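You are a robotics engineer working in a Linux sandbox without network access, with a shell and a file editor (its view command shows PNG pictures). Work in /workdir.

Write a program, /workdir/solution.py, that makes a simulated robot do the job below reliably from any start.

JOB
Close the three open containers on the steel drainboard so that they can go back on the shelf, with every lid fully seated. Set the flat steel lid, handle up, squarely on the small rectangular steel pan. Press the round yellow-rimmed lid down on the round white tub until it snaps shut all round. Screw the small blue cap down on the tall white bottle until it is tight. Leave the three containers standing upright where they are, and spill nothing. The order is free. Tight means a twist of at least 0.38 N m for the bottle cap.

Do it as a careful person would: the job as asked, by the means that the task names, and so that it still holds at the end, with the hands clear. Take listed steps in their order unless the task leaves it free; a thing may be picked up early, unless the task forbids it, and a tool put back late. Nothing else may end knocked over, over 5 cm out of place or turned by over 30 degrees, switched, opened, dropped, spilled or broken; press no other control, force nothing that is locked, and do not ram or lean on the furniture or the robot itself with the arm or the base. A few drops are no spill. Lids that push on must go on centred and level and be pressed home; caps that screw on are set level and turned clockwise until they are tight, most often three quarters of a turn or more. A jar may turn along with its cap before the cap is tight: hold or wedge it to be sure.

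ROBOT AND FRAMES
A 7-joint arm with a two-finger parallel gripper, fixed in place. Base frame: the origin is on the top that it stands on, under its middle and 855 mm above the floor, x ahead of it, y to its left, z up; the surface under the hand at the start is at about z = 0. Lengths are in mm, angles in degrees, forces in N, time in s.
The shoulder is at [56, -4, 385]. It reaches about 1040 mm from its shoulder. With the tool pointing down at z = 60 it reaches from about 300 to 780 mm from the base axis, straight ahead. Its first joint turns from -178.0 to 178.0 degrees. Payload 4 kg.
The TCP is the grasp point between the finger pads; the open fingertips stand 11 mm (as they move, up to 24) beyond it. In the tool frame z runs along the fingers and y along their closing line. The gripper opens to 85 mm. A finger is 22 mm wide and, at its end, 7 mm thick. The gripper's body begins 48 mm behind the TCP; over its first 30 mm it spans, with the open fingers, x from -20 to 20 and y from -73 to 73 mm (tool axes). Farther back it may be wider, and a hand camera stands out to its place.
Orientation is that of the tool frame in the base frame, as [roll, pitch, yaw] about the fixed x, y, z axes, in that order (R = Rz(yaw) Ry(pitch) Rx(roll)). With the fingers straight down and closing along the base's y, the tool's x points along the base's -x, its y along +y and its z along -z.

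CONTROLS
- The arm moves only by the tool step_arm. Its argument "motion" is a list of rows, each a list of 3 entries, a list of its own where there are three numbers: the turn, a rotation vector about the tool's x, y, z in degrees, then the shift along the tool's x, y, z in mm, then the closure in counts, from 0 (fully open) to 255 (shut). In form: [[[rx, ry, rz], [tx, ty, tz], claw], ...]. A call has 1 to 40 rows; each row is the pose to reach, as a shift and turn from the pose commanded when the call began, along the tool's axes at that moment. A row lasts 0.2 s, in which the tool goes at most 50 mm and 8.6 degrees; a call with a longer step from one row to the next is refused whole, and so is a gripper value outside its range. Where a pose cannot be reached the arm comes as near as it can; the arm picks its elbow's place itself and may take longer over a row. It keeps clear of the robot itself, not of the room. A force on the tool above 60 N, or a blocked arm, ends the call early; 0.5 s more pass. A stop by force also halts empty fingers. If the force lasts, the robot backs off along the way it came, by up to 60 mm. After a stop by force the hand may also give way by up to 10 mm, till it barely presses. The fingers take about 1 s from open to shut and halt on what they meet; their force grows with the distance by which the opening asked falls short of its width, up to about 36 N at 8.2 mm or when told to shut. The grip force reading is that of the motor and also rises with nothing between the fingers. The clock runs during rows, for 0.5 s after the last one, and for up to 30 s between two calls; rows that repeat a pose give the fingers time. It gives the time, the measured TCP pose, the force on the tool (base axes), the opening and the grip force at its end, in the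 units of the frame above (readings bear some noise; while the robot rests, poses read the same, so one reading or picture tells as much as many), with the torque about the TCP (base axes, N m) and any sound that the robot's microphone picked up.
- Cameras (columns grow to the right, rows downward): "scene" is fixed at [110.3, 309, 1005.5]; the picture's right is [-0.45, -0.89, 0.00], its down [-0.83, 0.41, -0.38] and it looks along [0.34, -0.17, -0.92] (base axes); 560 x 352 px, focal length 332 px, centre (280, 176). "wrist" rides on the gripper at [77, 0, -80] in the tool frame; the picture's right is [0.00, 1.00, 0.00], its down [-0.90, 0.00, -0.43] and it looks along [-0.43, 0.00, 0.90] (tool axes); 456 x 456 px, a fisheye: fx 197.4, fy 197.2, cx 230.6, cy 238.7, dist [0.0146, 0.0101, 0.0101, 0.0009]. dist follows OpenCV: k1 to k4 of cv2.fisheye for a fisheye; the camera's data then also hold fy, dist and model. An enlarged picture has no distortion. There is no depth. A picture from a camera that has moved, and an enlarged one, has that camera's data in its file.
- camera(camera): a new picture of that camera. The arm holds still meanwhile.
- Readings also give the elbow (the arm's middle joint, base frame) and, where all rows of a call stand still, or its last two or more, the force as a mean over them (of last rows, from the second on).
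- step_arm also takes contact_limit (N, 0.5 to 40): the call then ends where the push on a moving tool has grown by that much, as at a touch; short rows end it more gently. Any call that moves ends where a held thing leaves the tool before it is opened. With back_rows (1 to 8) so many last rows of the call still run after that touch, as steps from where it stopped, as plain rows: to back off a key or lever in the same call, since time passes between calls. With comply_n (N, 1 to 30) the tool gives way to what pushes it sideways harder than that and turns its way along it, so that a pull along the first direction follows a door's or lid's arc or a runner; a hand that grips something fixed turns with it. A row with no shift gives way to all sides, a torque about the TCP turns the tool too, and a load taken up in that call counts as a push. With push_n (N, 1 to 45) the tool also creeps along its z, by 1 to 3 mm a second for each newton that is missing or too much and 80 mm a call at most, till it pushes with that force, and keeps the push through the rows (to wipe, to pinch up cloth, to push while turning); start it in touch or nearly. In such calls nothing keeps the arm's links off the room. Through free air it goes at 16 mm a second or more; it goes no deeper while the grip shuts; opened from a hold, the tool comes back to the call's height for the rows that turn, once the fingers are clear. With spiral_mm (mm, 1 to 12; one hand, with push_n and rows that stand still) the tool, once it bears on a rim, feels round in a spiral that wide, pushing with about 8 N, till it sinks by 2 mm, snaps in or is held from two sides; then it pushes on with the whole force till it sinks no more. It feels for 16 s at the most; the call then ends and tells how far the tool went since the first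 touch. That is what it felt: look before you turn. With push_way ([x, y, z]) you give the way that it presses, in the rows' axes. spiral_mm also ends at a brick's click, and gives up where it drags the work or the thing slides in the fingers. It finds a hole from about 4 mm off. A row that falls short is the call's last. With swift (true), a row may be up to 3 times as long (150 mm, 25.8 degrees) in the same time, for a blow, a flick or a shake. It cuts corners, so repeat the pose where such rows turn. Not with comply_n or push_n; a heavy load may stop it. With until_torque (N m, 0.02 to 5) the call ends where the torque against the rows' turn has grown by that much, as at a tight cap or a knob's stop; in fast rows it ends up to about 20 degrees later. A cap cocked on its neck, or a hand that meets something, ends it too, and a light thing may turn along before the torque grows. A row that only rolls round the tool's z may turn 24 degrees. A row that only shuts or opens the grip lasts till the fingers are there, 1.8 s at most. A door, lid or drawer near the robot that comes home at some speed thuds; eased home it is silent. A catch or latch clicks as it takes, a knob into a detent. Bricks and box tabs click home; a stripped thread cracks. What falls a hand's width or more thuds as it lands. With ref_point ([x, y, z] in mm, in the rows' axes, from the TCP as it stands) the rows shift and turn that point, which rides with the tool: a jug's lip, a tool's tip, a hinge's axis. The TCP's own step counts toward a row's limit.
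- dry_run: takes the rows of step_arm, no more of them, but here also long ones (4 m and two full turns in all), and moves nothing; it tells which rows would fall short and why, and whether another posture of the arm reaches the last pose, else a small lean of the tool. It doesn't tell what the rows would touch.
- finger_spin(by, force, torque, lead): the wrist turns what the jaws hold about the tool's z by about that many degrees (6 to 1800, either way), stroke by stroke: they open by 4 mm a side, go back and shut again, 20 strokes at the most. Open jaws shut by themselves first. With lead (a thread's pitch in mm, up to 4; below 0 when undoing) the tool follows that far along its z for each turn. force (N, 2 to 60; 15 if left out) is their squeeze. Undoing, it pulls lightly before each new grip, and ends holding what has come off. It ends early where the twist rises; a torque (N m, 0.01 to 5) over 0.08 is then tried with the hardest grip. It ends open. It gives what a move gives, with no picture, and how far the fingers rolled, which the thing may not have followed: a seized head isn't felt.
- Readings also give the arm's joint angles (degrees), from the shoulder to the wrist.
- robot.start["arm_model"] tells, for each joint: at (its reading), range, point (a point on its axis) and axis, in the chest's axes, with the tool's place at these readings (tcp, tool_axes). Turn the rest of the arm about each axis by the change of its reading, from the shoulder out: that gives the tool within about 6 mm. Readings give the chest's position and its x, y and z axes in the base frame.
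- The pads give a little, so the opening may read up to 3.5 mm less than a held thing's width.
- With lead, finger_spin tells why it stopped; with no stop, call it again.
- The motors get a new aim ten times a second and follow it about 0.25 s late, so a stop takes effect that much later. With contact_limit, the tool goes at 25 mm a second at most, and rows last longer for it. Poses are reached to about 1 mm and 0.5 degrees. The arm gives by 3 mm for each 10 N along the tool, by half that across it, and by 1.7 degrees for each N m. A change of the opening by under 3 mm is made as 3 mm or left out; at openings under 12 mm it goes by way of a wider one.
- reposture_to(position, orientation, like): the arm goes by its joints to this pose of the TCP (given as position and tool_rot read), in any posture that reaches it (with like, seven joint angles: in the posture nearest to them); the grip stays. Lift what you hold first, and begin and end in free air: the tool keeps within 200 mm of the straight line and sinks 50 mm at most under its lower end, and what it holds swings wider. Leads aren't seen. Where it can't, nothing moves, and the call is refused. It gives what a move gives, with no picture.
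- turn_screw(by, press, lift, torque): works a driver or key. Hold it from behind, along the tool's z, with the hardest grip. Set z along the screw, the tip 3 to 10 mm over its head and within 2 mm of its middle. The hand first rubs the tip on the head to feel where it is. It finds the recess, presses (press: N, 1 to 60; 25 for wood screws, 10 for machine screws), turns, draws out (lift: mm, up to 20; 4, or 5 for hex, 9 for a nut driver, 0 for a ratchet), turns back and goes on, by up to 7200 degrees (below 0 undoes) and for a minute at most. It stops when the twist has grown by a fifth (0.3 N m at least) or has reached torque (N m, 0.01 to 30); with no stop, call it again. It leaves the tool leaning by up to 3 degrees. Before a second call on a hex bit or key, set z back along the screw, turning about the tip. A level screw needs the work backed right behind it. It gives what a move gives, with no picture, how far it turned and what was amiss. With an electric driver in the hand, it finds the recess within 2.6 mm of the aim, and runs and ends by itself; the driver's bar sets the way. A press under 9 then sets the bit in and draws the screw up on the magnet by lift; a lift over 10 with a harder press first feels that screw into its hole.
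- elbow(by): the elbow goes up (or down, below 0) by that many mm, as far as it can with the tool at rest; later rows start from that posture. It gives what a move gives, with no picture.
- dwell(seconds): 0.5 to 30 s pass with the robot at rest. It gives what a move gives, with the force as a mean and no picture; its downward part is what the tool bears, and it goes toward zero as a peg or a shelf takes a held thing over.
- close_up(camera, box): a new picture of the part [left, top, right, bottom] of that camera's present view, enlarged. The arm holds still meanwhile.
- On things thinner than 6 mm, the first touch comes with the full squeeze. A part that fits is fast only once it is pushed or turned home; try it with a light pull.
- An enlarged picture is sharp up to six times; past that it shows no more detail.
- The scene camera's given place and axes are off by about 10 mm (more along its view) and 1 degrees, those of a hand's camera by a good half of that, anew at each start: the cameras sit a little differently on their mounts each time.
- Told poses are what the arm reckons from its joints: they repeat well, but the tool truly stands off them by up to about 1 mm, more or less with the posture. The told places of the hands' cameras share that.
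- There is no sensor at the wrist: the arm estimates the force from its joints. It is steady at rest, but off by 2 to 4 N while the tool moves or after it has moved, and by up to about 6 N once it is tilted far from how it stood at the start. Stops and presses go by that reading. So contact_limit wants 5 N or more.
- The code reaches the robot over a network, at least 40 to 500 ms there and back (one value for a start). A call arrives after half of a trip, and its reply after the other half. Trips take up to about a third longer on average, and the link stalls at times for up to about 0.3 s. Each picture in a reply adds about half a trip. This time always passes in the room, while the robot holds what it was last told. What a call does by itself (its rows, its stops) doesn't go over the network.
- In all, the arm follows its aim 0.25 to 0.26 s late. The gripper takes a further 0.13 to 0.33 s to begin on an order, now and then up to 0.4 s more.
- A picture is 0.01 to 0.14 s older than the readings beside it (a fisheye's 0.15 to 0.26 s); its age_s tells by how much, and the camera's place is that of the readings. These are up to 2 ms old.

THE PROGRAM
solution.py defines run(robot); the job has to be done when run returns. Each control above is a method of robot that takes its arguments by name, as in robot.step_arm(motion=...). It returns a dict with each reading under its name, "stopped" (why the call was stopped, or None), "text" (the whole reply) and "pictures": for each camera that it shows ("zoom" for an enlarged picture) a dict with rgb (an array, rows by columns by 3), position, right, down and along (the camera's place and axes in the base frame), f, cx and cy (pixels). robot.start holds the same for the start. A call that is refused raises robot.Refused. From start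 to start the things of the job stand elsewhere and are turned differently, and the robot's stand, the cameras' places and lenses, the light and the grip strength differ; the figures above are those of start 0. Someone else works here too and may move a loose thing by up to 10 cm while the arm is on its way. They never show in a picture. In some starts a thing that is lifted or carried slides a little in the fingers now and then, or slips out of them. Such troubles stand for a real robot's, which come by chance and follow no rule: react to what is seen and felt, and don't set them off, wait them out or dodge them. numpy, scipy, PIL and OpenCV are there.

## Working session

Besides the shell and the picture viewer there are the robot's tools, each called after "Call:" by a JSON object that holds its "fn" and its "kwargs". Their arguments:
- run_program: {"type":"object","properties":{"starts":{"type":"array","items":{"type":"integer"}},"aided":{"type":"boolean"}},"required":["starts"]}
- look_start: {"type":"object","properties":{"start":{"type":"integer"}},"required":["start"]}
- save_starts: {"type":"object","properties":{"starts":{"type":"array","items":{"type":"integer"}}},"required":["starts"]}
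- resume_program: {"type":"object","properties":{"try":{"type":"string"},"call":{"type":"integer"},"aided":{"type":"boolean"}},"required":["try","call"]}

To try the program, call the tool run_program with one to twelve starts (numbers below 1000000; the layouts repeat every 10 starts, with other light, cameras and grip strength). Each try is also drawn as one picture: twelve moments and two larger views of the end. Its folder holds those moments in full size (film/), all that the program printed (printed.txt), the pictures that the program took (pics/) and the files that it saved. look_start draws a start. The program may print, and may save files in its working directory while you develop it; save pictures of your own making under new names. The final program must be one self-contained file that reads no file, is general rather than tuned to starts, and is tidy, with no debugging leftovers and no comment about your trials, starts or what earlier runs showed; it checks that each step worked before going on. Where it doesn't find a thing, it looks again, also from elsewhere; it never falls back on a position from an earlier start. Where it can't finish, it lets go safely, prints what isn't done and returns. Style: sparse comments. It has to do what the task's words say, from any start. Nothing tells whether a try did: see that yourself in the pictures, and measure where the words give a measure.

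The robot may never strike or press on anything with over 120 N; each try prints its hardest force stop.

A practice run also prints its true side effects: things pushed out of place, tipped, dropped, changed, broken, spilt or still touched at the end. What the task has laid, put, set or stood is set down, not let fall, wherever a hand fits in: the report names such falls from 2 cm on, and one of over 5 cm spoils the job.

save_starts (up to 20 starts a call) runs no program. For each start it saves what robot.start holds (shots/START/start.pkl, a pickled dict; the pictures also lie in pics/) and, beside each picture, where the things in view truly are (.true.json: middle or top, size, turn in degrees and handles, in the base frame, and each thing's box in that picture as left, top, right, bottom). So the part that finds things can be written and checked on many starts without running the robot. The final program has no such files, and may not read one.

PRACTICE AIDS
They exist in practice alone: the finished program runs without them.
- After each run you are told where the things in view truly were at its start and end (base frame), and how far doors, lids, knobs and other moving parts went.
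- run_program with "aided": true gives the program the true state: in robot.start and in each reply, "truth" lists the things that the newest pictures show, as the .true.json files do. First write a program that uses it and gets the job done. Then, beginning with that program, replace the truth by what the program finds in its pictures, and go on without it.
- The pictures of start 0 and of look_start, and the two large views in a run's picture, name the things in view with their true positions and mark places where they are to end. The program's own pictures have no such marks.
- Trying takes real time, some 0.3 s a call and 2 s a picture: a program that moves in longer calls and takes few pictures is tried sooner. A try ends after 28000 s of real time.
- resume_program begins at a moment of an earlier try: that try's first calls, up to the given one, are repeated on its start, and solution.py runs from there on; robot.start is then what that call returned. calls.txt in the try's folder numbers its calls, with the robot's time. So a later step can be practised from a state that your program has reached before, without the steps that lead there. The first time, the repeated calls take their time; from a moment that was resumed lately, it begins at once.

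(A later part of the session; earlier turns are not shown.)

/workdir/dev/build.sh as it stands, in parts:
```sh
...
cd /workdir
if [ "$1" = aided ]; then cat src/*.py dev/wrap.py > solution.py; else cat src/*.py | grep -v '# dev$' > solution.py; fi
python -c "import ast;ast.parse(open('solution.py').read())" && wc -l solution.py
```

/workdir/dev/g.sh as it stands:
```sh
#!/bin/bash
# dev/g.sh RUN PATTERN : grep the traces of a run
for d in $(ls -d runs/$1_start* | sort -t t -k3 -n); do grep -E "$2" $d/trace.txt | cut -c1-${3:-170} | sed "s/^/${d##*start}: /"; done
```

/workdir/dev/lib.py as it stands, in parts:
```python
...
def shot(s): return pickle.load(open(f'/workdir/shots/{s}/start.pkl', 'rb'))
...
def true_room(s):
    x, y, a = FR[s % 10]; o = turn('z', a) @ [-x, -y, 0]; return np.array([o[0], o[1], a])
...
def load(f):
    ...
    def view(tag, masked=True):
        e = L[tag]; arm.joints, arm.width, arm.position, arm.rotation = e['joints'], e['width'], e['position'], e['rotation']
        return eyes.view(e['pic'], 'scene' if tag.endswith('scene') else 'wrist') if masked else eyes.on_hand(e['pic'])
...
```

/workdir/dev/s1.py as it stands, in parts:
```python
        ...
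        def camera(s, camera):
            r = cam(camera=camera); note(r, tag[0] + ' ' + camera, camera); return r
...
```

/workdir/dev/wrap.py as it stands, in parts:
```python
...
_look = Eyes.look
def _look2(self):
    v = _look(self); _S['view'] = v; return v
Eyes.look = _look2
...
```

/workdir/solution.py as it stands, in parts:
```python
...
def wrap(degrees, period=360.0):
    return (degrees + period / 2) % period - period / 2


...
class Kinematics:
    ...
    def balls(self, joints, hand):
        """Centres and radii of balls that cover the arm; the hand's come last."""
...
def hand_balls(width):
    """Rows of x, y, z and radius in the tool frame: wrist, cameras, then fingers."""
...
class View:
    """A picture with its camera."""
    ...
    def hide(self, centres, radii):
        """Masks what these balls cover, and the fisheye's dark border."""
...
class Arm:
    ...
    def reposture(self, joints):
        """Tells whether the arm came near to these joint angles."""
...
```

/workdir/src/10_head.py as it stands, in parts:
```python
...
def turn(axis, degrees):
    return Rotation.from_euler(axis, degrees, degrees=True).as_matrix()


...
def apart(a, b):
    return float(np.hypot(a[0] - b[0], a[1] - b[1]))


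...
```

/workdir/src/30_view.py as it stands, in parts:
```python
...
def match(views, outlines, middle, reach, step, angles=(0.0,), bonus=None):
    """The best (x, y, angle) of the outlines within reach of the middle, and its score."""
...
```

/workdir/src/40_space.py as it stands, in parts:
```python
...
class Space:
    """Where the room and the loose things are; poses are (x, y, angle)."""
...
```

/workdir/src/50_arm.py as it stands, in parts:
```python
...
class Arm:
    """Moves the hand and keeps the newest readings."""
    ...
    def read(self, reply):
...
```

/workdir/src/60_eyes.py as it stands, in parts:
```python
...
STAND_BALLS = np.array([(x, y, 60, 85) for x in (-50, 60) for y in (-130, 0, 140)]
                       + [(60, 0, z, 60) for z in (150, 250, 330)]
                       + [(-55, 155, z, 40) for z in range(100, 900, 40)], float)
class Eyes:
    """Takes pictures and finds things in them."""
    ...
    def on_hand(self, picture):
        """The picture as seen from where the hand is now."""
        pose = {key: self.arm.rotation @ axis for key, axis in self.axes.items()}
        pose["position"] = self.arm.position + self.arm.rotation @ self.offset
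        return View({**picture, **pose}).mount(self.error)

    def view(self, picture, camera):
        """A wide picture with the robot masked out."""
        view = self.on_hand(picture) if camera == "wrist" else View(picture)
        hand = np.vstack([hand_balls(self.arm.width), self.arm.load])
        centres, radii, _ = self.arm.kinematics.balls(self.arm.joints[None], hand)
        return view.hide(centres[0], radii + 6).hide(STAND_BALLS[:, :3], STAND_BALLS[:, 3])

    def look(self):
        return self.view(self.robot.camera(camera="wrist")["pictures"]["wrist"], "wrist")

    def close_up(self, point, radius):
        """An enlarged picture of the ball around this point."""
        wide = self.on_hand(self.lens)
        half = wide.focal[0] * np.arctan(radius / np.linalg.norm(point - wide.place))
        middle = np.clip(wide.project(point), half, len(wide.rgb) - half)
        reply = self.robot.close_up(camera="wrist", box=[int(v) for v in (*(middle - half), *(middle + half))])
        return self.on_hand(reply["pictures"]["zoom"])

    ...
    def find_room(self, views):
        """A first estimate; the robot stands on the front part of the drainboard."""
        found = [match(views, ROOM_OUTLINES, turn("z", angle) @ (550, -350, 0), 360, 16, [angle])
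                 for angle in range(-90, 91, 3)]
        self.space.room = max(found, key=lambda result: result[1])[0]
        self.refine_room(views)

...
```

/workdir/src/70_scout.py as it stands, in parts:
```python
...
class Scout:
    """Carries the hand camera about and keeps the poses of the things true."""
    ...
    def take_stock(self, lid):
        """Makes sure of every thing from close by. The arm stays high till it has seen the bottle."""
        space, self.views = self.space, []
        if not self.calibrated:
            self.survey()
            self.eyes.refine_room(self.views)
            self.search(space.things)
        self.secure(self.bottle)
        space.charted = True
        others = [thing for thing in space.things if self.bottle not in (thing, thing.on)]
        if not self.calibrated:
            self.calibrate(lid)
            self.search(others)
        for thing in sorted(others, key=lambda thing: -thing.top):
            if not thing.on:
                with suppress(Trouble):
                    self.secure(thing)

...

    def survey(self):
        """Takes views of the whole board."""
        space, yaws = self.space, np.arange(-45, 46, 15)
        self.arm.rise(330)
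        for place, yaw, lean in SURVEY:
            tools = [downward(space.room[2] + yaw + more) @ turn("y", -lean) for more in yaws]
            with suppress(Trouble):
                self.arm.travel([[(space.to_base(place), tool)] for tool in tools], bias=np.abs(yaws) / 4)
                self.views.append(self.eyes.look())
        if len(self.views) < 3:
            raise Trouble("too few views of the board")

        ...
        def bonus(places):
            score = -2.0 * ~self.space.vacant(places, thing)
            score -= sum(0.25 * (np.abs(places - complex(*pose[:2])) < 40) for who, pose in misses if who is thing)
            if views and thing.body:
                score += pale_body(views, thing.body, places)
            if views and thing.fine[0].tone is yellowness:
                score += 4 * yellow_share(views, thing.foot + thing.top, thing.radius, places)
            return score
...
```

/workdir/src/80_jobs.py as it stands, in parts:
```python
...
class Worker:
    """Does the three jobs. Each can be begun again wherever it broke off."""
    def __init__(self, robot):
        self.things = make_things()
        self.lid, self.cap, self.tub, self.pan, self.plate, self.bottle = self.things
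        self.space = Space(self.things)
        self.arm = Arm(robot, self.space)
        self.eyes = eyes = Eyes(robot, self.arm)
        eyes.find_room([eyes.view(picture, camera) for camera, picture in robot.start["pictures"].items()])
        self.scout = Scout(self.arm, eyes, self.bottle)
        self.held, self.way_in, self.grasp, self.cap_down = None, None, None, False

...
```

Call:
{"fn": "run_program", "kwargs": {"starts": [1007,25,34,1010,1013,1014,1015,1017,1018,1019,1022,1061], "aided": true}}

```text
start 1007: the program ran to its end; ended at 666 s after 392 calls; force stops 0; side effects: none; picture: runs/049_start1007/film.png
truly, at the start (base frame, mm): steel pan lid middle [197.0, 383.0, 18.0], turned 98.0 degrees; sixth size steel pan middle [499.0, 377.0, 33.0], turned -83.0 degrees; soda crystals tub middle [519.0, 202.0, 54.0], turned 87.0 degrees; pot detergent bottle middle [543.0, 38.0, 119.0], turned 51.0 degrees; left swing spout middle [523.0, -332.0, 201.0], turned to -38.0 degrees (shut -70.0, open 70.0); left mixer hot tap middle [585.0, -280.0, 158.0], turned to 0.0 degrees (shut 0.0, open 120.0); lid middle [393.0, -20.0, 5.0], turned -90.0 degrees; left mixer cold tap middle [585.0, -480.0, 158.0], turned to 0.0 degrees (shut 0.0, open 120.0)
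truly, at the end (base frame, mm): steel pan lid middle [499.0, 376.0, 83.0], turned 97.0 degrees; sixth size steel pan middle [499.0, 377.0, 33.0], turned -83.0 degrees; soda crystals tub middle [513.0, 209.0, 54.0], turned 86.0 degrees; pot detergent bottle middle [541.0, 42.0, 119.0], turned 37.0 degrees; bottle cap middle [541.0, 42.0, 232.0], turned -34.0 degrees; lid middle [513.0, 209.0, 106.0], turned 168.0 degrees; left mixer hot tap middle [585.0, -280.0, 158.0], turned to 0.0 degrees (shut 0.0, open 120.0); left swing spout middle [523.0, -332.0, 201.0], turned to -38.0 degrees (shut -70.0, open 70.0)
truly, parts that move: left swing spout turns from -70 (shut) to 70 (open) degrees: -38 at the start, -38 to -38 on the way, -38 at the end; left mixer hot tap turns from 0 (shut) to 120 (open) degrees: 0 at the start, 0 to 0 on the way, 0 at the end; left mixer cold tap turns from 0 (shut) to 120 (open) degrees: 0 at the start, 0 to 0 on the way, 0 at the end
All three containers are closed. | calls 392 time 665.6 cpu 66

start 25: the program ran to its end; ended at 779 s after 414 calls; force stops 0; side effects: none; picture: runs/049_start25/film.png
truly, at the start (base frame, mm): steel pan lid middle [205.0, 372.0, 18.0], turned 6.0 degrees; sixth size steel pan middle [433.0, 446.0, 33.0], turned 170.0 degrees; soda crystals tub middle [551.0, 271.0, 54.0], turned -6.0 degrees; pot detergent bottle middle [569.0, 41.0, 119.0], turned 168.0 degrees
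truly, at the end (base frame, mm): steel pan lid middle [433.0, 447.0, 83.0], turned 169.0 degrees; sixth size steel pan middle [433.0, 446.0, 33.0], turned 170.0 degrees; soda crystals tub middle [549.0, 271.0, 54.0], turned -5.0 degrees; pot detergent bottle middle [572.0, 43.0, 119.0], turned 152.0 degrees; bottle cap middle [572.0, 43.0, 232.0], turned -92.0 degrees; lid middle [549.0, 271.0, 107.0], turned -147.0 degrees; left mixer hot tap middle [635.0, -280.0, 158.0], turned to 0.0 degrees (shut 0.0, open 120.0); left swing spout middle [573.0, -332.0, 201.0], turned to -38.0 degrees (shut -70.0, open 70.0)
truly, parts that move: left swing spout turns from -70 (shut) to 70 (open) degrees: -38 at the start, -38 to -38 on the way, -38 at the end; left mixer hot tap turns from 0 (shut) to 120 (open) degrees: 0 at the start, 0 to 0 on the way, 0 at the end
All three containers are closed. | calls 414 time 778.8 cpu 63

start 34: the program ran to its end; ended at 769 s after 471 calls; force stops 0; side effects: none; picture: runs/049_start34/film.png
truly, at the start (base frame, mm): steel pan lid middle [180.0, 363.0, 18.0], turned 3.0 degrees; sixth size steel pan middle [450.0, 437.0, 33.0], turned -117.0 degrees; soda crystals tub middle [418.0, 172.0, 54.0], turned -2.0 degrees; pot detergent bottle middle [550.0, 43.0, 119.0], turned -61.0 degrees; left swing spout middle [573.0, -332.0, 201.0], turned to -38.0 degrees (shut -70.0, open 70.0); left mixer hot tap middle [635.0, -280.0, 158.0], turned to 0.0 degrees (shut 0.0, open 120.0); lid middle [400.0, 9.0, 5.0], turned -90.0 degrees
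truly, at the end (base frame, mm): steel pan lid middle [451.0, 438.0, 83.0], turned -117.0 degrees; sixth size steel pan middle [450.0, 437.0, 33.0], turned -117.0 degrees; pot detergent bottle middle [547.0, 46.0, 119.0], turned -77.0 degrees; bottle cap middle [547.0, 46.0, 232.0], turned -134.0 degrees; lid middle [418.0, 170.0, 107.0], turned -76.0 degrees; left mixer hot tap middle [635.0, -280.0, 158.0], turned to 0.0 degrees (shut 0.0, open 120.0); left swing spout middle [573.0, -332.0, 201.0], turned to -38.0 degrees (shut -70.0, open 70.0)
truly, parts that move: left swing spout turns from -70 (shut) to 70 (open) degrees: -38 at the start, -38 to -38 on the way, -38 at the end; left mixer hot tap turns from 0 (shut) to 120 (open) degrees: 0 at the start, 0 to 0 on the way, 0 at the end
the steel lid is no longer in its place | All three containers are closed. | calls 471 time 769.1 cpu 70

start 1010: the program ran to its end; ended at 739 s after 407 calls; force stops 1, the hardest at 60 N; side effects: none; picture: runs/049_start1010/film.png
truly, at the start (base frame, mm): steel pan lid middle [305.0, 373.0, 18.0], turned -171.0 degrees; sixth size steel pan middle [574.0, 312.0, 33.0], turned -85.0 degrees; soda crystals tub middle [386.0, 177.0, 54.0], turned 112.0 degrees; pot detergent bottle middle [591.0, 80.0, 119.0], turned -173.0 degrees; bottle cap middle [280.0, 230.0, 9.0], turned -90.0 degrees
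truly, at the end (base frame, mm): steel pan lid middle [574.0, 311.0, 83.0], turned -85.0 degrees; sixth size steel pan middle [574.0, 312.0, 33.0], turned -85.0 degrees; soda crystals tub middle [387.0, 174.0, 54.0], turned 113.0 degrees; pot detergent bottle middle [593.0, 82.0, 119.0], turned 173.0 degrees; bottle cap middle [593.0, 82.0, 232.0], turned -110.0 degrees; lid middle [387.0, 174.0, 106.0], turned -61.0 degrees; left mixer hot tap middle [635.0, -280.0, 158.0], turned to 0.0 degrees (shut 0.0, open 120.0); left swing spout middle [573.0, -332.0, 201.0], turned to -38.0 degrees (shut -70.0, open 70.0)
truly, parts that move: left swing spout turns from -70 (shut) to 70 (open) degrees: -38 at the start, -38 to -38 on the way, -38 at the end; left mixer hot tap turns from 0 (shut) to 120 (open) degrees: 0 at the start, 0 to 0 on the way, 0 at the end; left mixer cold tap turns from 0 (shut) to 120 (open) degrees: 0 at the start, 0 to 0 on the way, 0 at the end
All three containers are closed. | calls 407 time 738.6 cpu 58

start 1013: the program ran to its end; ended at 774 s after 400 calls; force stops 0; side effects: none; picture: runs/049_start1013/film.png
truly, at the start (base frame, mm): steel pan lid middle [197.0, 435.0, 18.0], turned -126.0 degrees; sixth size steel pan middle [535.0, 425.0, 33.0], turned 176.0 degrees; soda crystals tub middle [428.0, 129.0, 54.0], turned 135.0 degrees; pot detergent bottle middle [558.0, -62.0, 119.0], turned -177.0 degrees
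truly, at the end (base frame, mm): steel pan lid middle [535.0, 425.0, 83.0], turned 175.0 degrees; sixth size steel pan middle [535.0, 425.0, 33.0], turned 176.0 degrees; soda crystals tub middle [427.0, 127.0, 54.0], turned 134.0 degrees; pot detergent bottle middle [558.0, -62.0, 119.0], turned 170.0 degrees; bottle cap middle [558.0, -62.0, 232.0], turned -42.0 degrees; left mixer hot tap middle [635.0, -280.0, 158.0], turned to 0.0 degrees (shut 0.0, open 120.0); lid middle [427.0, 127.0, 106.0], turned -73.0 degrees; left swing spout middle [573.0, -332.0, 201.0], turned to -38.0 degrees (shut -70.0, open 70.0)
truly, parts that move: left swing spout turns from -70 (shut) to 70 (open) degrees: -38 at the start, -38 to -38 on the way, -38 at the end; left mixer hot tap turns from 0 (shut) to 120 (open) degrees: 0 at the start, 0 to 0 on the way, 0 at the end; left mixer cold tap turns from 0 (shut) to 120 (open) degrees: 0 at the start, 0 to 0 on the way, 0 at the end
All three containers are closed. | calls 400 time 773.1 cpu 61

start 1014: the program ran to its end; ended at 761 s after 446 calls; force stops 0; side effects: none; picture: runs/049_start1014/film.png
truly, at the start (base frame, mm): steel pan lid middle [180.0, 363.0, 18.0], turned 3.0 degrees; sixth size steel pan middle [450.0, 437.0, 33.0], turned -117.0 degrees; soda crystals tub middle [418.0, 172.0, 54.0], turned -2.0 degrees; pot detergent bottle middle [550.0, 43.0, 119.0], turned -61.0 degrees; left swing spout middle [573.0, -332.0, 201.0], turned to -38.0 degrees (shut -70.0, open 70.0); left mixer hot tap middle [635.0, -280.0, 158.0], turned to 0.0 degrees (shut 0.0, open 120.0); lid middle [400.0, 9.0, 5.0], turned -90.0 degrees
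truly, at the end (base frame, mm): steel pan lid middle [449.0, 435.0, 83.0], turned -117.0 degrees; sixth size steel pan middle [450.0, 437.0, 33.0], turned -117.0 degrees; pot detergent bottle middle [556.0, 43.0, 119.0], turned -86.0 degrees; bottle cap middle [556.0, 43.0, 232.0], turned -86.0 degrees; lid middle [406.0, 256.0, 106.0], turned -166.0 degrees; left mixer hot tap middle [635.0, -280.0, 158.0], turned to 0.0 degrees (shut 0.0, open 120.0); left swing spout middle [573.0, -332.0, 201.0], turned to -38.0 degrees (shut -70.0, open 70.0)
truly, parts that move: left swing spout turns from -70 (shut) to 70 (open) degrees: -38 at the start, -38 to -38 on the way, -38 at the end; left mixer hot tap turns from 0 (shut) to 120 (open) degrees: 0 at the start, 0 to 0 on the way, 0 at the end; left mixer cold tap turns from 0 (shut) to 120 (open) degrees: 0 at the start, 0 to 0 on the way, 0 at the end
All three containers are closed. | calls 445 time 760.4 cpu 72

start 1015: the program ran to its end; ended at 609 s after 371 calls; force stops 0; side effects: none; picture: runs/049_start1015/film.png
truly, at the start (base frame, mm): steel pan lid middle [205.0, 372.0, 18.0], turned 6.0 degrees; sixth size steel pan middle [433.0, 446.0, 33.0], turned 170.0 degrees; soda crystals tub middle [551.0, 271.0, 54.0], turned -6.0 degrees; pot detergent bottle middle [569.0, 41.0, 119.0], turned 168.0 degrees; bottle cap middle [280.0, 230.0, 9.0], turned -90.0 degrees
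truly, at the end (base frame, mm): steel pan lid middle [431.0, 446.0, 83.0], turned 169.0 degrees; sixth size steel pan middle [433.0, 446.0, 33.0], turned 170.0 degrees; soda crystals tub middle [550.0, 271.0, 54.0], turned -5.0 degrees; pot detergent bottle middle [568.0, 42.0, 119.0], turned 155.0 degrees; bottle cap middle [568.0, 42.0, 232.0], turned -81.0 degrees; lid middle [549.0, 271.0, 107.0], turned -149.0 degrees; left mixer hot tap middle [635.0, -280.0, 158.0], turned to 0.0 degrees (shut 0.0, open 120.0); left swing spout middle [573.0, -332.0, 201.0], turned to -38.0 degrees (shut -70.0, open 70.0)
truly, parts that move: left swing spout turns from -70 (shut) to 70 (open) degrees: -38 at the start, -38 to -38 on the way, -38 at the end; left mixer hot tap turns from 0 (shut) to 120 (open) degrees: 0 at the start, 0 to 0 on the way, 0 at the end
All three containers are closed. | calls 370 time 608.6 cpu 59

start 1017: the program ran to its end; ended at 689 s after 404 calls; force stops 0; side effects: none; picture: runs/049_start1017/film.png
truly, at the start (base frame, mm): steel pan lid middle [197.0, 383.0, 18.0], turned 98.0 degrees; sixth size steel pan middle [499.0, 377.0, 33.0], turned -83.0 degrees; soda crystals tub middle [519.0, 202.0, 54.0], turned 87.0 degrees; pot detergent bottle middle [543.0, 38.0, 119.0], turned 51.0 degrees; lid middle [393.0, -20.0, 5.0], turned -90.0 degrees; left mixer hot tap middle [585.0, -280.0, 158.0], turned to 0.0 degrees (shut 0.0, open 120.0); left swing spout middle [523.0, -332.0, 201.0], turned to -38.0 degrees (shut -70.0, open 70.0)
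truly, at the end (base frame, mm): steel pan lid middle [498.0, 377.0, 83.0], turned 97.0 degrees; sixth size steel pan middle [499.0, 377.0, 33.0], turned -83.0 degrees; soda crystals tub middle [518.0, 201.0, 54.0], turned 87.0 degrees; pot detergent bottle middle [542.0, 42.0, 119.0], turned 40.0 degrees; bottle cap middle [542.0, 42.0, 232.0], turned -80.0 degrees; lid middle [518.0, 201.0, 106.0], turned -91.0 degrees; left mixer hot tap middle [585.0, -280.0, 158.0], turned to 0.0 degrees (shut 0.0, open 120.0); left swing spout middle [523.0, -332.0, 201.0], turned to -38.0 degrees (shut -70.0, open 70.0)
truly, parts that move: left mixer hot tap turns from 0 (shut) to 120 (open) degrees: 0 at the start, 0 to 0 on the way, 0 at the end; left swing spout turns from -70 (shut) to 70 (open) degrees: -38 at the start, -38 to -38 on the way, -38 at the end; left mixer cold tap turns from 0 (shut) to 120 (open) degrees: 0 at the start, 0 to 0 on the way, 0 at the end
All three containers are closed. | calls 404 time 689.0 cpu 76

start 1018: the program ran to its end; ended at 825 s after 481 calls; force stops 0; side effects: none; picture: runs/049_start1018/film.png
truly, at the start (base frame, mm): steel pan lid middle [391.0, 233.0, 18.0], turned 10.0 degrees; sixth size steel pan middle [633.0, -90.0, 33.0], turned 130.0 degrees; soda crystals tub middle [457.0, -180.0, 54.0], turned -111.0 degrees; pot detergent bottle middle [374.0, -366.0, 119.0], turned 30.0 degrees
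truly, at the end (base frame, mm): steel pan lid middle [633.0, -88.0, 83.0], turned -50.0 degrees; sixth size steel pan middle [633.0, -90.0, 33.0], turned 130.0 degrees; soda crystals tub middle [457.0, -179.0, 54.0], turned -111.0 degrees; pot detergent bottle middle [379.0, -365.0, 119.0], turned 13.0 degrees; bottle cap middle [379.0, -365.0, 232.0], turned -146.0 degrees; lid middle [457.0, -179.0, 107.0], turned 121.0 degrees; left mixer hot tap middle [216.0, -612.0, 158.0], turned to 0.0 degrees (shut 0.0, open 120.0); left swing spout middle [136.0, -605.0, 201.0], turned to -38.0 degrees (shut -70.0, open 70.0)
truly, parts that move: left swing spout turns from -70 (shut) to 70 (open) degrees: -38 at the start, -38 to -38 on the way, -38 at the end; left mixer hot tap turns from 0 (shut) to 120 (open) degrees: 0 at the start, 0 to 0 on the way, 0 at the end; left mixer cold tap turns from 0 (shut) to 120 (open) degrees: 0 at the start, 0 to 0 on the way, 0 at the end
the steel lid does not sit squarely | All three containers are closed. | calls 480 time 825.2 cpu 80

start 1019: the program ran to its end; ended at 2832 s after 1662 calls; force stops 1, the hardest at 63 N; side effects: none; picture: runs/049_start1019/film.png
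truly, at the start (base frame, mm): steel pan lid middle [385.0, 153.0, 18.0], turned 69.0 degrees; sixth size steel pan middle [559.0, -30.0, 33.0], turned 20.0 degrees; soda crystals tub middle [383.0, -192.0, 54.0], turned 167.0 degrees; pot detergent bottle middle [291.0, -390.0, 119.0], turned -92.0 degrees
truly, at the end (base frame, mm): steel pan lid middle [385.0, 153.0, 18.0], turned 69.0 degrees; sixth size steel pan middle [559.0, -30.0, 33.0], turned 20.0 degrees; soda crystals tub middle [383.0, -192.0, 54.0], turned 167.0 degrees; pot detergent bottle middle [291.0, -390.0, 119.0], turned -92.0 degrees
the bottle is not where it was seen | the bottle is not where it was seen | the bottle is not where it was seen | the bottle is not where it was seen | the bottle is not where it was seen | the bottle is not to be found | Not closed: the tub, the pan, the bottle. | calls 1655 time 2831.7 cpu 695

start 1022: the program ran to its end; ended at 769 s after 474 calls; force stops 0; side effects: none; picture: runs/049_start1022/film.png
truly, at the start (base frame, mm): steel pan lid middle [244.0, 455.0, 18.0], turned -101.0 degrees; sixth size steel pan middle [564.0, 412.0, 33.0], turned 114.0 degrees; soda crystals tub middle [445.0, 181.0, 54.0], turned 57.0 degrees; pot detergent bottle middle [581.0, 68.0, 119.0], turned -91.0 degrees; left swing spout middle [573.0, -332.0, 201.0], turned to -38.0 degrees (shut -70.0, open 70.0); left mixer hot tap middle [635.0, -280.0, 158.0], turned to 0.0 degrees (shut 0.0, open 120.0)
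truly, at the end (base frame, mm): steel pan lid middle [564.0, 410.0, 83.0], turned -66.0 degrees; sixth size steel pan middle [564.0, 412.0, 33.0], turned 114.0 degrees; soda crystals tub middle [445.0, 177.0, 54.0], turned 58.0 degrees; pot detergent bottle middle [582.0, 67.0, 119.0], turned -97.0 degrees; bottle cap middle [582.0, 67.0, 232.0], turned -63.0 degrees; lid middle [445.0, 177.0, 107.0], turned -77.0 degrees; left mixer hot tap middle [635.0, -280.0, 158.0], turned to 0.0 degrees (shut 0.0, open 120.0); left swing spout middle [573.0, -332.0, 201.0], turned to -38.0 degrees (shut -70.0, open 70.0)
truly, parts that move: left swing spout turns from -70 (shut) to 70 (open) degrees: -38 at the start, -38 to -38 on the way, -38 at the end; left mixer hot tap turns from 0 (shut) to 120 (open) degrees: 0 at the start, 0 to 0 on the way, 0 at the end
the steel lid is no longer in its place | All three containers are closed. | calls 474 time 768.7 cpu 71

start 1061: the program ran to its end; ended at 707 s after 438 calls; force stops 0; side effects: none; picture: runs/049_start1061/film.png
truly, at the start (base frame, mm): steel pan lid middle [184.0, 315.0, 18.0], turned -96.0 degrees; sixth size steel pan middle [520.0, 347.0, 33.0], turned 23.0 degrees; soda crystals tub middle [597.0, 137.0, 54.0], turned 22.0 degrees; pot detergent bottle middle [346.0, 81.0, 119.0], turned -157.0 degrees
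truly, at the end (base frame, mm): steel pan lid middle [519.0, 347.0, 83.0], turned 23.0 degrees; sixth size steel pan middle [520.0, 347.0, 33.0], turned 23.0 degrees; soda crystals tub middle [596.0, 134.0, 54.0], turned 23.0 degrees; pot detergent bottle middle [342.0, 86.0, 119.0], turned 177.0 degrees; bottle cap middle [342.0, 86.0, 232.0], turned -45.0 degrees; lid middle [596.0, 134.0, 106.0], turned -90.0 degrees
truly, parts that move: left swing spout turns from -70 (shut) to 70 (open) degrees: -38 at the start, -38 to -38 on the way, -38 at the end; left mixer hot tap turns from 0 (shut) to 120 (open) degrees: 0 at the start, 0 to 0 on the way, 0 at the end; left mixer cold tap turns from 0 (shut) to 120 (open) degrees: 0 at the start, 0 to 0 on the way, 0 at the end
the steel lid is no longer in its place | All three containers are closed. | calls 438 time 707.4 cpu 66
```

```bash
cd /workdir && head -14 runs/049_start1019/trace.txt | cut -c1-190; grep -n "search {'y\|stopped" runs/049_start1019/trace.txt | cut -c1-230 | head; dev/g.sh 049 'tighten_cap: ' 30 | tr '\n' ' '; echo; dev/g.sh 049 '  press .*\].*\].*\].*\]' 120 | grep -E '^(25|1061):'; dev/g.sh 049 '^plate' | grep ^1018; python - <<'E'
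import pickle,numpy as np,cv2
s=pickle.load(open('/workdir/runs/049_start1019/log.pkl','rb'))
e=[e for e in s if e['reach']=='search'][0]
ims=[cv2.resize(p['rgb'][...,::-1].copy(),(330,330)) for p,m in e['views']]
while len(ims)%3: ims.append(ims[0]*0)
cv2.imwrite('/tmp/a.png',np.vstack([np.hstack(ims[i:i+3]) for i in range(0,len(ims),3)]))
E
ls runs/049_start1019/ runs/049_start1019/pics | head -14
```

```text
[0] t0 take_stock
[0] t0 survey
  [25] posture off 9 [  69.7    2.1  -11.3  122.     0.5   55.9 -123.7] [  61.5    2.5  -20.1  121.7    1.3   56.1 -124.8]
  search {'blue cap': (13, None), 'tub': (777, None), 'pan': (220, None), 'steel lid': (9, None), 'bottle': (832, None)} [568.1 191.5  44.5]
  [35] t76 sight bottle r30 FAIL sc 0.14 sh 0.25 err [-322.9  746.2   -0. ] z 119.0 tilt 0 cam 298
  [36] t76 sight bottle r115 FAIL sc 0.17 sh 0.35 err [-297.9  786.6   -0. ] z 119.0 tilt 0 cam 298
  [43] t87 sight bottle r30 FAIL sc 0.17 sh 0.24 err [-331.8  737.9    0. ] z 119.0 tilt 0 cam 298
  [44] t87 sight bottle r115 FAIL sc 0.18 sh 0.16 err [-221.9  695.5    0. ] z 119.0 tilt 0 cam 298
Trouble: the bottle is not where it was seen
  search {'bottle': (878, None)} [568.1 191.5  44.5]
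  [47] t91 sight bottle r30 FAIL sc 0.14 sh 0.21 err [-389.2  820.4    0. ] z 119.0 tilt 0 cam 298
  [48] t91 sight bottle r115 FAIL sc 0.19 sh 0.35 err [-370.   727.9   -0. ] z 119.0 tilt 0 cam 298
  [54] t101 sight bottle r30 FAIL sc 0.13 sh 0.31 err [-342.4  782.3   -0. ] z 119.0 tilt 0 cam 298
  [55] t101 sight bottle r115 FAIL sc 0.17 sh 0.25 err [-296.1  755.4   -0. ] z 119.0 tilt 0 cam 298
303:  search {'yellow lid': (60, None), 'blue cap': (7, None), 'tub': (756, None), 'pan': (209, None), 'steel lid': (6, None), 'bottle': (1043, None)} [593.1 166.5  44. ]
332:  search {'yellow lid': (62, None), 'blue cap': (11, None), 'tub': (753, None), 'pan': (215, None), 'steel lid': (599, None), 'bottle': (919, None)} [583.1 166.5  44.5]
367:  search {'yellow lid': (61, None), 'blue cap': (6, None), 'tub': (612, None), 'pan': (227, None), 'steel lid': (572, None), 'bottle': (934, None)} [588.1 171.5  44.5]
397:  search {'yellow lid': (63, None), 'blue cap': (7, None), 'tub': (737, None), 'pan': (214, None), 'steel lid': (6, None), 'bottle': (589, None)} [588.1 166.5  44. ]
426:  search {'yellow lid': (58, None), 'blue cap': (7, None), 'tub': (760, None), 'pan': (209, None), 'steel lid': (6, None), 'bottle': (902, None)} [593.1 161.5  44. ]
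461:  search {'yellow lid': (66, None), 'blue cap': (10, None), 'tub': (759, None), 'pan': (211, None), 'steel lid': (11, None), 'bottle': (541, None)} [578.1 171.5  45. ]
470:Trouble: the arm was stopped: the force on the tool passed its limit at 63 N (the readings are from after the stop); the commanded pose is now the measured one
486:  search {'yellow lid': (64, None), 'blue cap': (8, None), 'tub': (732, None), 'pan': (705, None), 'steel lid': (9, None), 'bottle': (527, None)} [573.1 181.5  46. ]
513:  search {'yellow lid': (66, None), 'blue cap': (12, None), 'tub': (762, None), 'pan': (211, None), 'steel lid': (11, None), 'bottle': (736, None)} [583.1 176.5  45. ]
528:  search {'yellow lid': (61, None), 'blue cap': (6, None), 'tub': (737, None), 'pan': (210, None), 'steel lid': (5, None), 'bottle': (602, None)} [588.1 171.5  44.5]
25:   == tighten_cap: turned 271 c 34:   == tighten_cap: turned 268 c 1007:   == tighten_cap: turned 265 c 1010:   == tighten_cap: turned 262 c 1013:   == tighten_cap: turned 262 c 1014:   == tighten_cap: turned 263 c 1015:   == tighten_cap: turned 262 c 1017:   == tighten_cap: turned 264 c 1018:   == tighten_cap: turned 265 c 1022:   == tighten_cap: turned 259 c 1061:   == tighten_cap: turned 260 c 
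25:   press [590.3 270.4 136. ] [ -3.2  -2.5 -10. ] [-0.4 -0.2 -0.4] [ 3.   0.3 14.5]
25:   press [527.5 306.5 135.6] [ -3.2  -2.5 -10. ] [-0.3 -0.1 -0.4] [ 3.4 -0.1 16.4]
25:   press [528.2 233.6 135.7] [ -3.2  -2.5 -10. ] [-0.3 -0.1 -0.4] [ 3.  -0.4 16.4]
1061:   press [637.7 134.2 134.9] [ -3.6  -0.8 -10. ] [-0.2  0.  -0.4] [ 1.  -0.1 13.9]
1061:   press [574.3 169.6 134.9] [ -3.6  -0.8 -10. ] [-0.2  0.1 -0.4] [-1.3 -1.4 16.8]
1061:   press [574.6  97.5 135. ] [ -3.6  -0.8 -10. ] [-0.3 -0.1 -0.5] [-1.1 -2.6 16.1]
1018: plate [ 2.3 -2.9  0.4]
1018: plate [ 0.5  0.8 -0.1]
runs/049_start1019/:
calls.txt
film
film.png
log.pkl
pics
printed.txt
solution.py
trace.txt

runs/049_start1019/pics:
000_scene.json
000_scene.png
000_wrist.json
```

View /tmp/a.png

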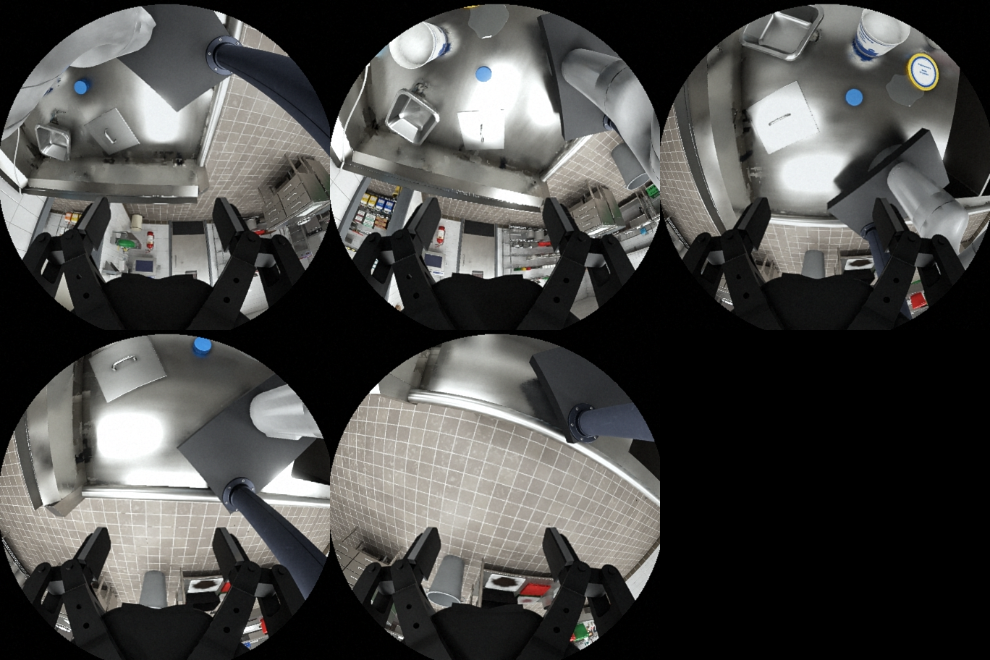

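Call:
{"fn": "save_starts", "kwargs": {"starts": [1019,2008,2009,2018,2019,2028,2029,2038,2039,2048,2049,2058,2059,2068,2069,2078,2079,2088,2089,2099]}}

```text
shots/1019: start.pkl, pics/000_scene.true.json, pics/000_wrist.true.json
shots/2008: start.pkl, pics/000_scene.true.json, pics/000_wrist.true.json
shots/2009: start.pkl, pics/000_scene.true.json, pics/000_wrist.true.json
shots/2018: start.pkl, pics/000_scene.true.json, pics/000_wrist.true.json
shots/2019: start.pkl, pics/000_scene.true.json, pics/000_wrist.true.json
shots/2028: start.pkl, pics/000_scene.true.json, pics/000_wrist.true.json
shots/2029: start.pkl, pics/000_scene.true.json, pics/000_wrist.true.json
shots/2038: start.pkl, pics/000_scene.true.json, pics/000_wrist.true.json
shots/2039: start.pkl, pics/000_scene.true.json, pics/000_wrist.true.json
shots/2048: start.pkl, pics/000_scene.true.json, pics/000_wrist.true.json
shots/2049: start.pkl, pics/000_scene.true.json, pics/000_wrist.true.json
shots/2058: start.pkl, pics/000_scene.true.json, pics/000_wrist.true.json
shots/2059: start.pkl, pics/000_scene.true.json, pics/000_wrist.true.json
shots/2068: start.pkl, pics/000_scene.true.json, pics/000_wrist.true.json
shots/2069: start.pkl, pics/000_scene.true.json, pics/000_wrist.true.json
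shots/2078: start.pkl, pics/000_scene.true.json, pics/000_wrist.true.json
shots/2079: start.pkl, pics/000_scene.true.json, pics/000_wrist.true.json
shots/2088: start.pkl, pics/000_scene.true.json, pics/000_wrist.true.json
shots/2089: start.pkl, pics/000_scene.true.json, pics/000_wrist.true.json
shots/2099: start.pkl, pics/000_scene.true.json, pics/000_wrist.true.json
```

Call:
{"fn": "save_starts", "kwargs": {"starts": [2000,2001,2002,2003,2004,2005,2006,2007,2010,2011,2012,2013,2014,2015,2016,2017,2021,2027,2031,2037]}}

```text
shots/2000: start.pkl, pics/000_scene.true.json, pics/000_wrist.true.json
shots/2001: start.pkl, pics/000_scene.true.json, pics/000_wrist.true.json
shots/2002: start.pkl, pics/000_scene.true.json, pics/000_wrist.true.json
shots/2003: start.pkl, pics/000_scene.true.json, pics/000_wrist.true.json
shots/2004: start.pkl, pics/000_scene.true.json, pics/000_wrist.true.json
shots/2005: start.pkl, pics/000_scene.true.json, pics/000_wrist.true.json
shots/2006: start.pkl, pics/000_scene.true.json, pics/000_wrist.true.json
shots/2007: start.pkl, pics/000_scene.true.json, pics/000_wrist.true.json
shots/2010: start.pkl, pics/000_scene.true.json, pics/000_wrist.true.json
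shots/2011: start.pkl, pics/000_scene.true.json, pics/000_wrist.true.json
shots/2012: start.pkl, pics/000_scene.true.json, pics/000_wrist.true.json
shots/2013: start.pkl, pics/000_scene.true.json, pics/000_wrist.true.json
shots/2014: start.pkl, pics/000_scene.true.json, pics/000_wrist.true.json
shots/2015: start.pkl, pics/000_scene.true.json, pics/000_wrist.true.json
shots/2016: start.pkl, pics/000_scene.true.json, pics/000_wrist.true.json
shots/2017: start.pkl, pics/000_scene.true.json, pics/000_wrist.true.json
shots/2021: start.pkl, pics/000_scene.true.json, pics/000_wrist.true.json
shots/2027: start.pkl, pics/000_scene.true.json, pics/000_wrist.true.json
shots/2031: start.pkl, pics/000_scene.true.json, pics/000_wrist.true.json
shots/2037: start.pkl, pics/000_scene.true.json, pics/000_wrist.true.json
```

```bash
cd /workdir && python - <<'E'
import cv2,numpy as np
a=cv2.imread('runs/049_start1019/pics/000_scene.png'); b=cv2.imread('runs/049_start1019/pics/000_wrist.png')
a=cv2.resize(a,(int(560*456/352),456)); cv2.imwrite('/tmp/a.png',np.hstack([a,b]))
E
```

```text
(no output)
```

View /tmp/a.png

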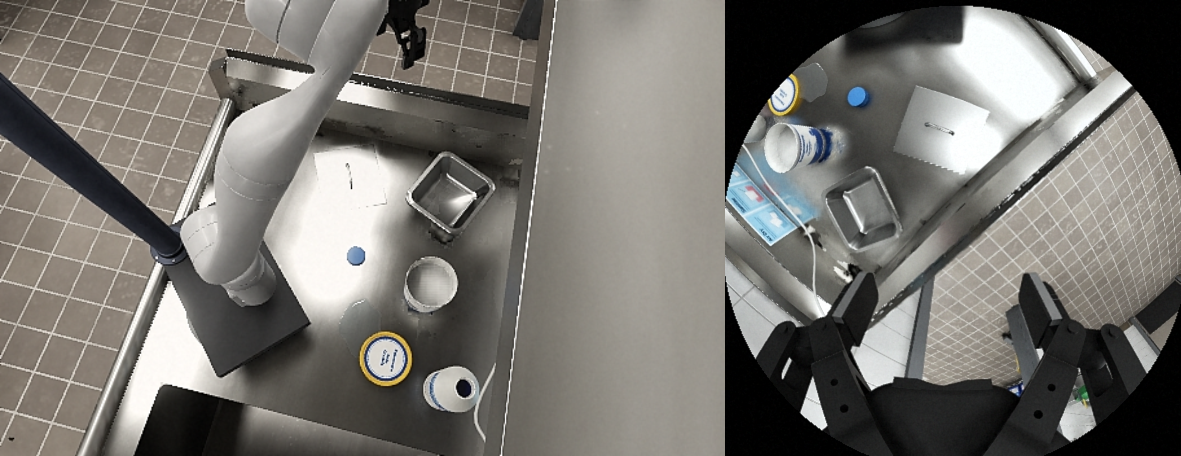

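```bash
cd /workdir && cat > dev/r4.py <<'E'
exec(open('/workdir/dev/lib.py').read())
import os
def start_views(s):
    class R: start = shot(s)
    arm = Arm(R, Space([])); eyes = Eyes(R, arm)
    return [eyes.view(p, c) for c, p in R.start['pictures'].items()]
STARTS=sorted(map(int,os.listdir('shots')))
def room_margin(s, outlines, bonus=None):
    vs=start_views(s); t=true_room(s)
    found=[match(vs, outlines, turn("z", a) @ (550, -350, 0), 360, 16, [a], bonus and bonus(vs,a)) for a in range(-90, 91, 3)]
    good=lambda p: abs(p[2]-t[2])<4.1 and apart(p,t)<65
    g=max([r[1] for r in found if good(r[0])],default=0); b=max([r for r in found if abs(r[0][2]-t[2])>9 or apart(r[0],t)>90],key=lambda r:r[1])
    return g,b[1],b[0]-t
def evr(name,outlines,bonus=None,sub=None):
    R={s:room_margin(s,outlines,bonus) for s in sub or STARTS}; m={s:r[0]-r[1] for s,r in R.items()}
    print(name,'min %.3f mean %.3f'%(min(m.values()),np.mean(list(m.values()))))
    for s in sorted(m,key=m.get)[:NSHOW]: print('  ',s,'%.3f %.3f'%R[s][:2],R[s][2].round())
    sys.stdout.flush()
NSHOW=12
exec(sys.argv[1])
E
time python dev/r4.py "evr('now',ROOM_OUTLINES)"
```

```text
now min -0.065 mean 0.108
   1019 0.127 0.191 [264. 768.  93.]
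   2048 0.200 0.181 [195. 586.  87.]
   29 0.239 0.215 [288. 767.  90.]
   9 0.256 0.229 [ 83. -45.   9.]
   2099 0.290 0.247 [ 82. -32.  12.]
   2078 0.271 0.223 [ 47. -35.  12.]
   2029 0.333 0.282 [ 82. -32.  12.]
   16 0.296 0.241 [78. 46.  9.]
   2089 0.234 0.173 [448. 815.  90.]
   38 0.262 0.201 [355. 746.  87.]
   2068 0.276 0.215 [ 96. -32.   9.]
   2088 0.246 0.179 [ 92. -35.  18.]
real	4m36.079s
user	4m29.786s
sys	0m1.738s
```

```bash
cd /workdir && python - <<'E'
p='src/60_eyes.py'; s=open(p).read()
old=s[s.index('    def view(self, picture, camera):'):s.index('    def close_up(')]
new='''    def look(self, camera="wrist"):
        """A wide picture with the robot masked out."""
        picture = self.robot.camera(camera=camera)["pictures"][camera]
        view = self.on_hand(picture) if camera == "wrist" else View(picture)
        hand = np.vstack([hand_balls(self.arm.width), self.arm.load])
        centres, radii, _ = self.arm.kinematics.balls(self.arm.joints[None], hand)
        return view.hide(centres[0], radii + 6).hide(STAND_BALLS[:, :3], STAND_BALLS[:, 3])

'''
s=s.replace(old,new); open(p,'w').write(s)
p='src/70_scout.py'; s=open(p).read()
s=s.replace('''        if not self.calibrated:
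            self.survey()
''','''        if not self.calibrated:
            self.eyes.find_room(self.look_round())
            self.survey()
''',1)
s=s.replace('''    def survey(self):''','''    def look_round(self):
        """Views from the scene camera, and from the hand as it rolls round on the spot."""
        arm, views = self.arm, [self.eyes.look("scene")]
        for roll in sorted((-120, 0, 120), key=lambda roll: abs(roll - arm.joints[6])):
            arm.reposture(np.r_[arm.joints[:6], roll])
            views.append(self.eyes.look())
        return views

    def survey(self):''',1)
open(p,'w').write(s)
p='src/80_jobs.py'; s=open(p).read()
s=s.replace('''        self.eyes = eyes = Eyes(robot, self.arm)
        eyes.find_room([eyes.view(picture, camera) for camera, picture in robot.start["pictures"].items()])
        self.scout = Scout(self.arm, eyes, self.bottle)
''','''        self.eyes = Eyes(robot, self.arm)
        self.scout = Scout(self.arm, self.eyes, self.bottle)
''')
open(p,'w').write(s)
p='dev/wrap.py'; s=open(p).read()
s=s.replace('''def _look2(self):
    v = _look(self);''','''def _look2(self, *a):
    v = _look(self, *a);''')
open(p,'w').write(s)
E
cat > dev/x21.py <<'E'
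import pickle
def run(robot):
    w = Worker(robot); j0 = w.arm.joints; vs = w.scout.look_round()
    pickle.dump([(v.picture, v.visible.astype(bool), v.place, v.axes) for v in vs], open('views.pkl', 'wb'))
    w.eyes.find_room(vs); print(np.round(w.space.room), np.round(w.arm.joints - j0), np.round(w.arm.position - robot.start['position']))
E
cat src/*.py dev/x21.py > solution.py
```

```text
(no output)
```

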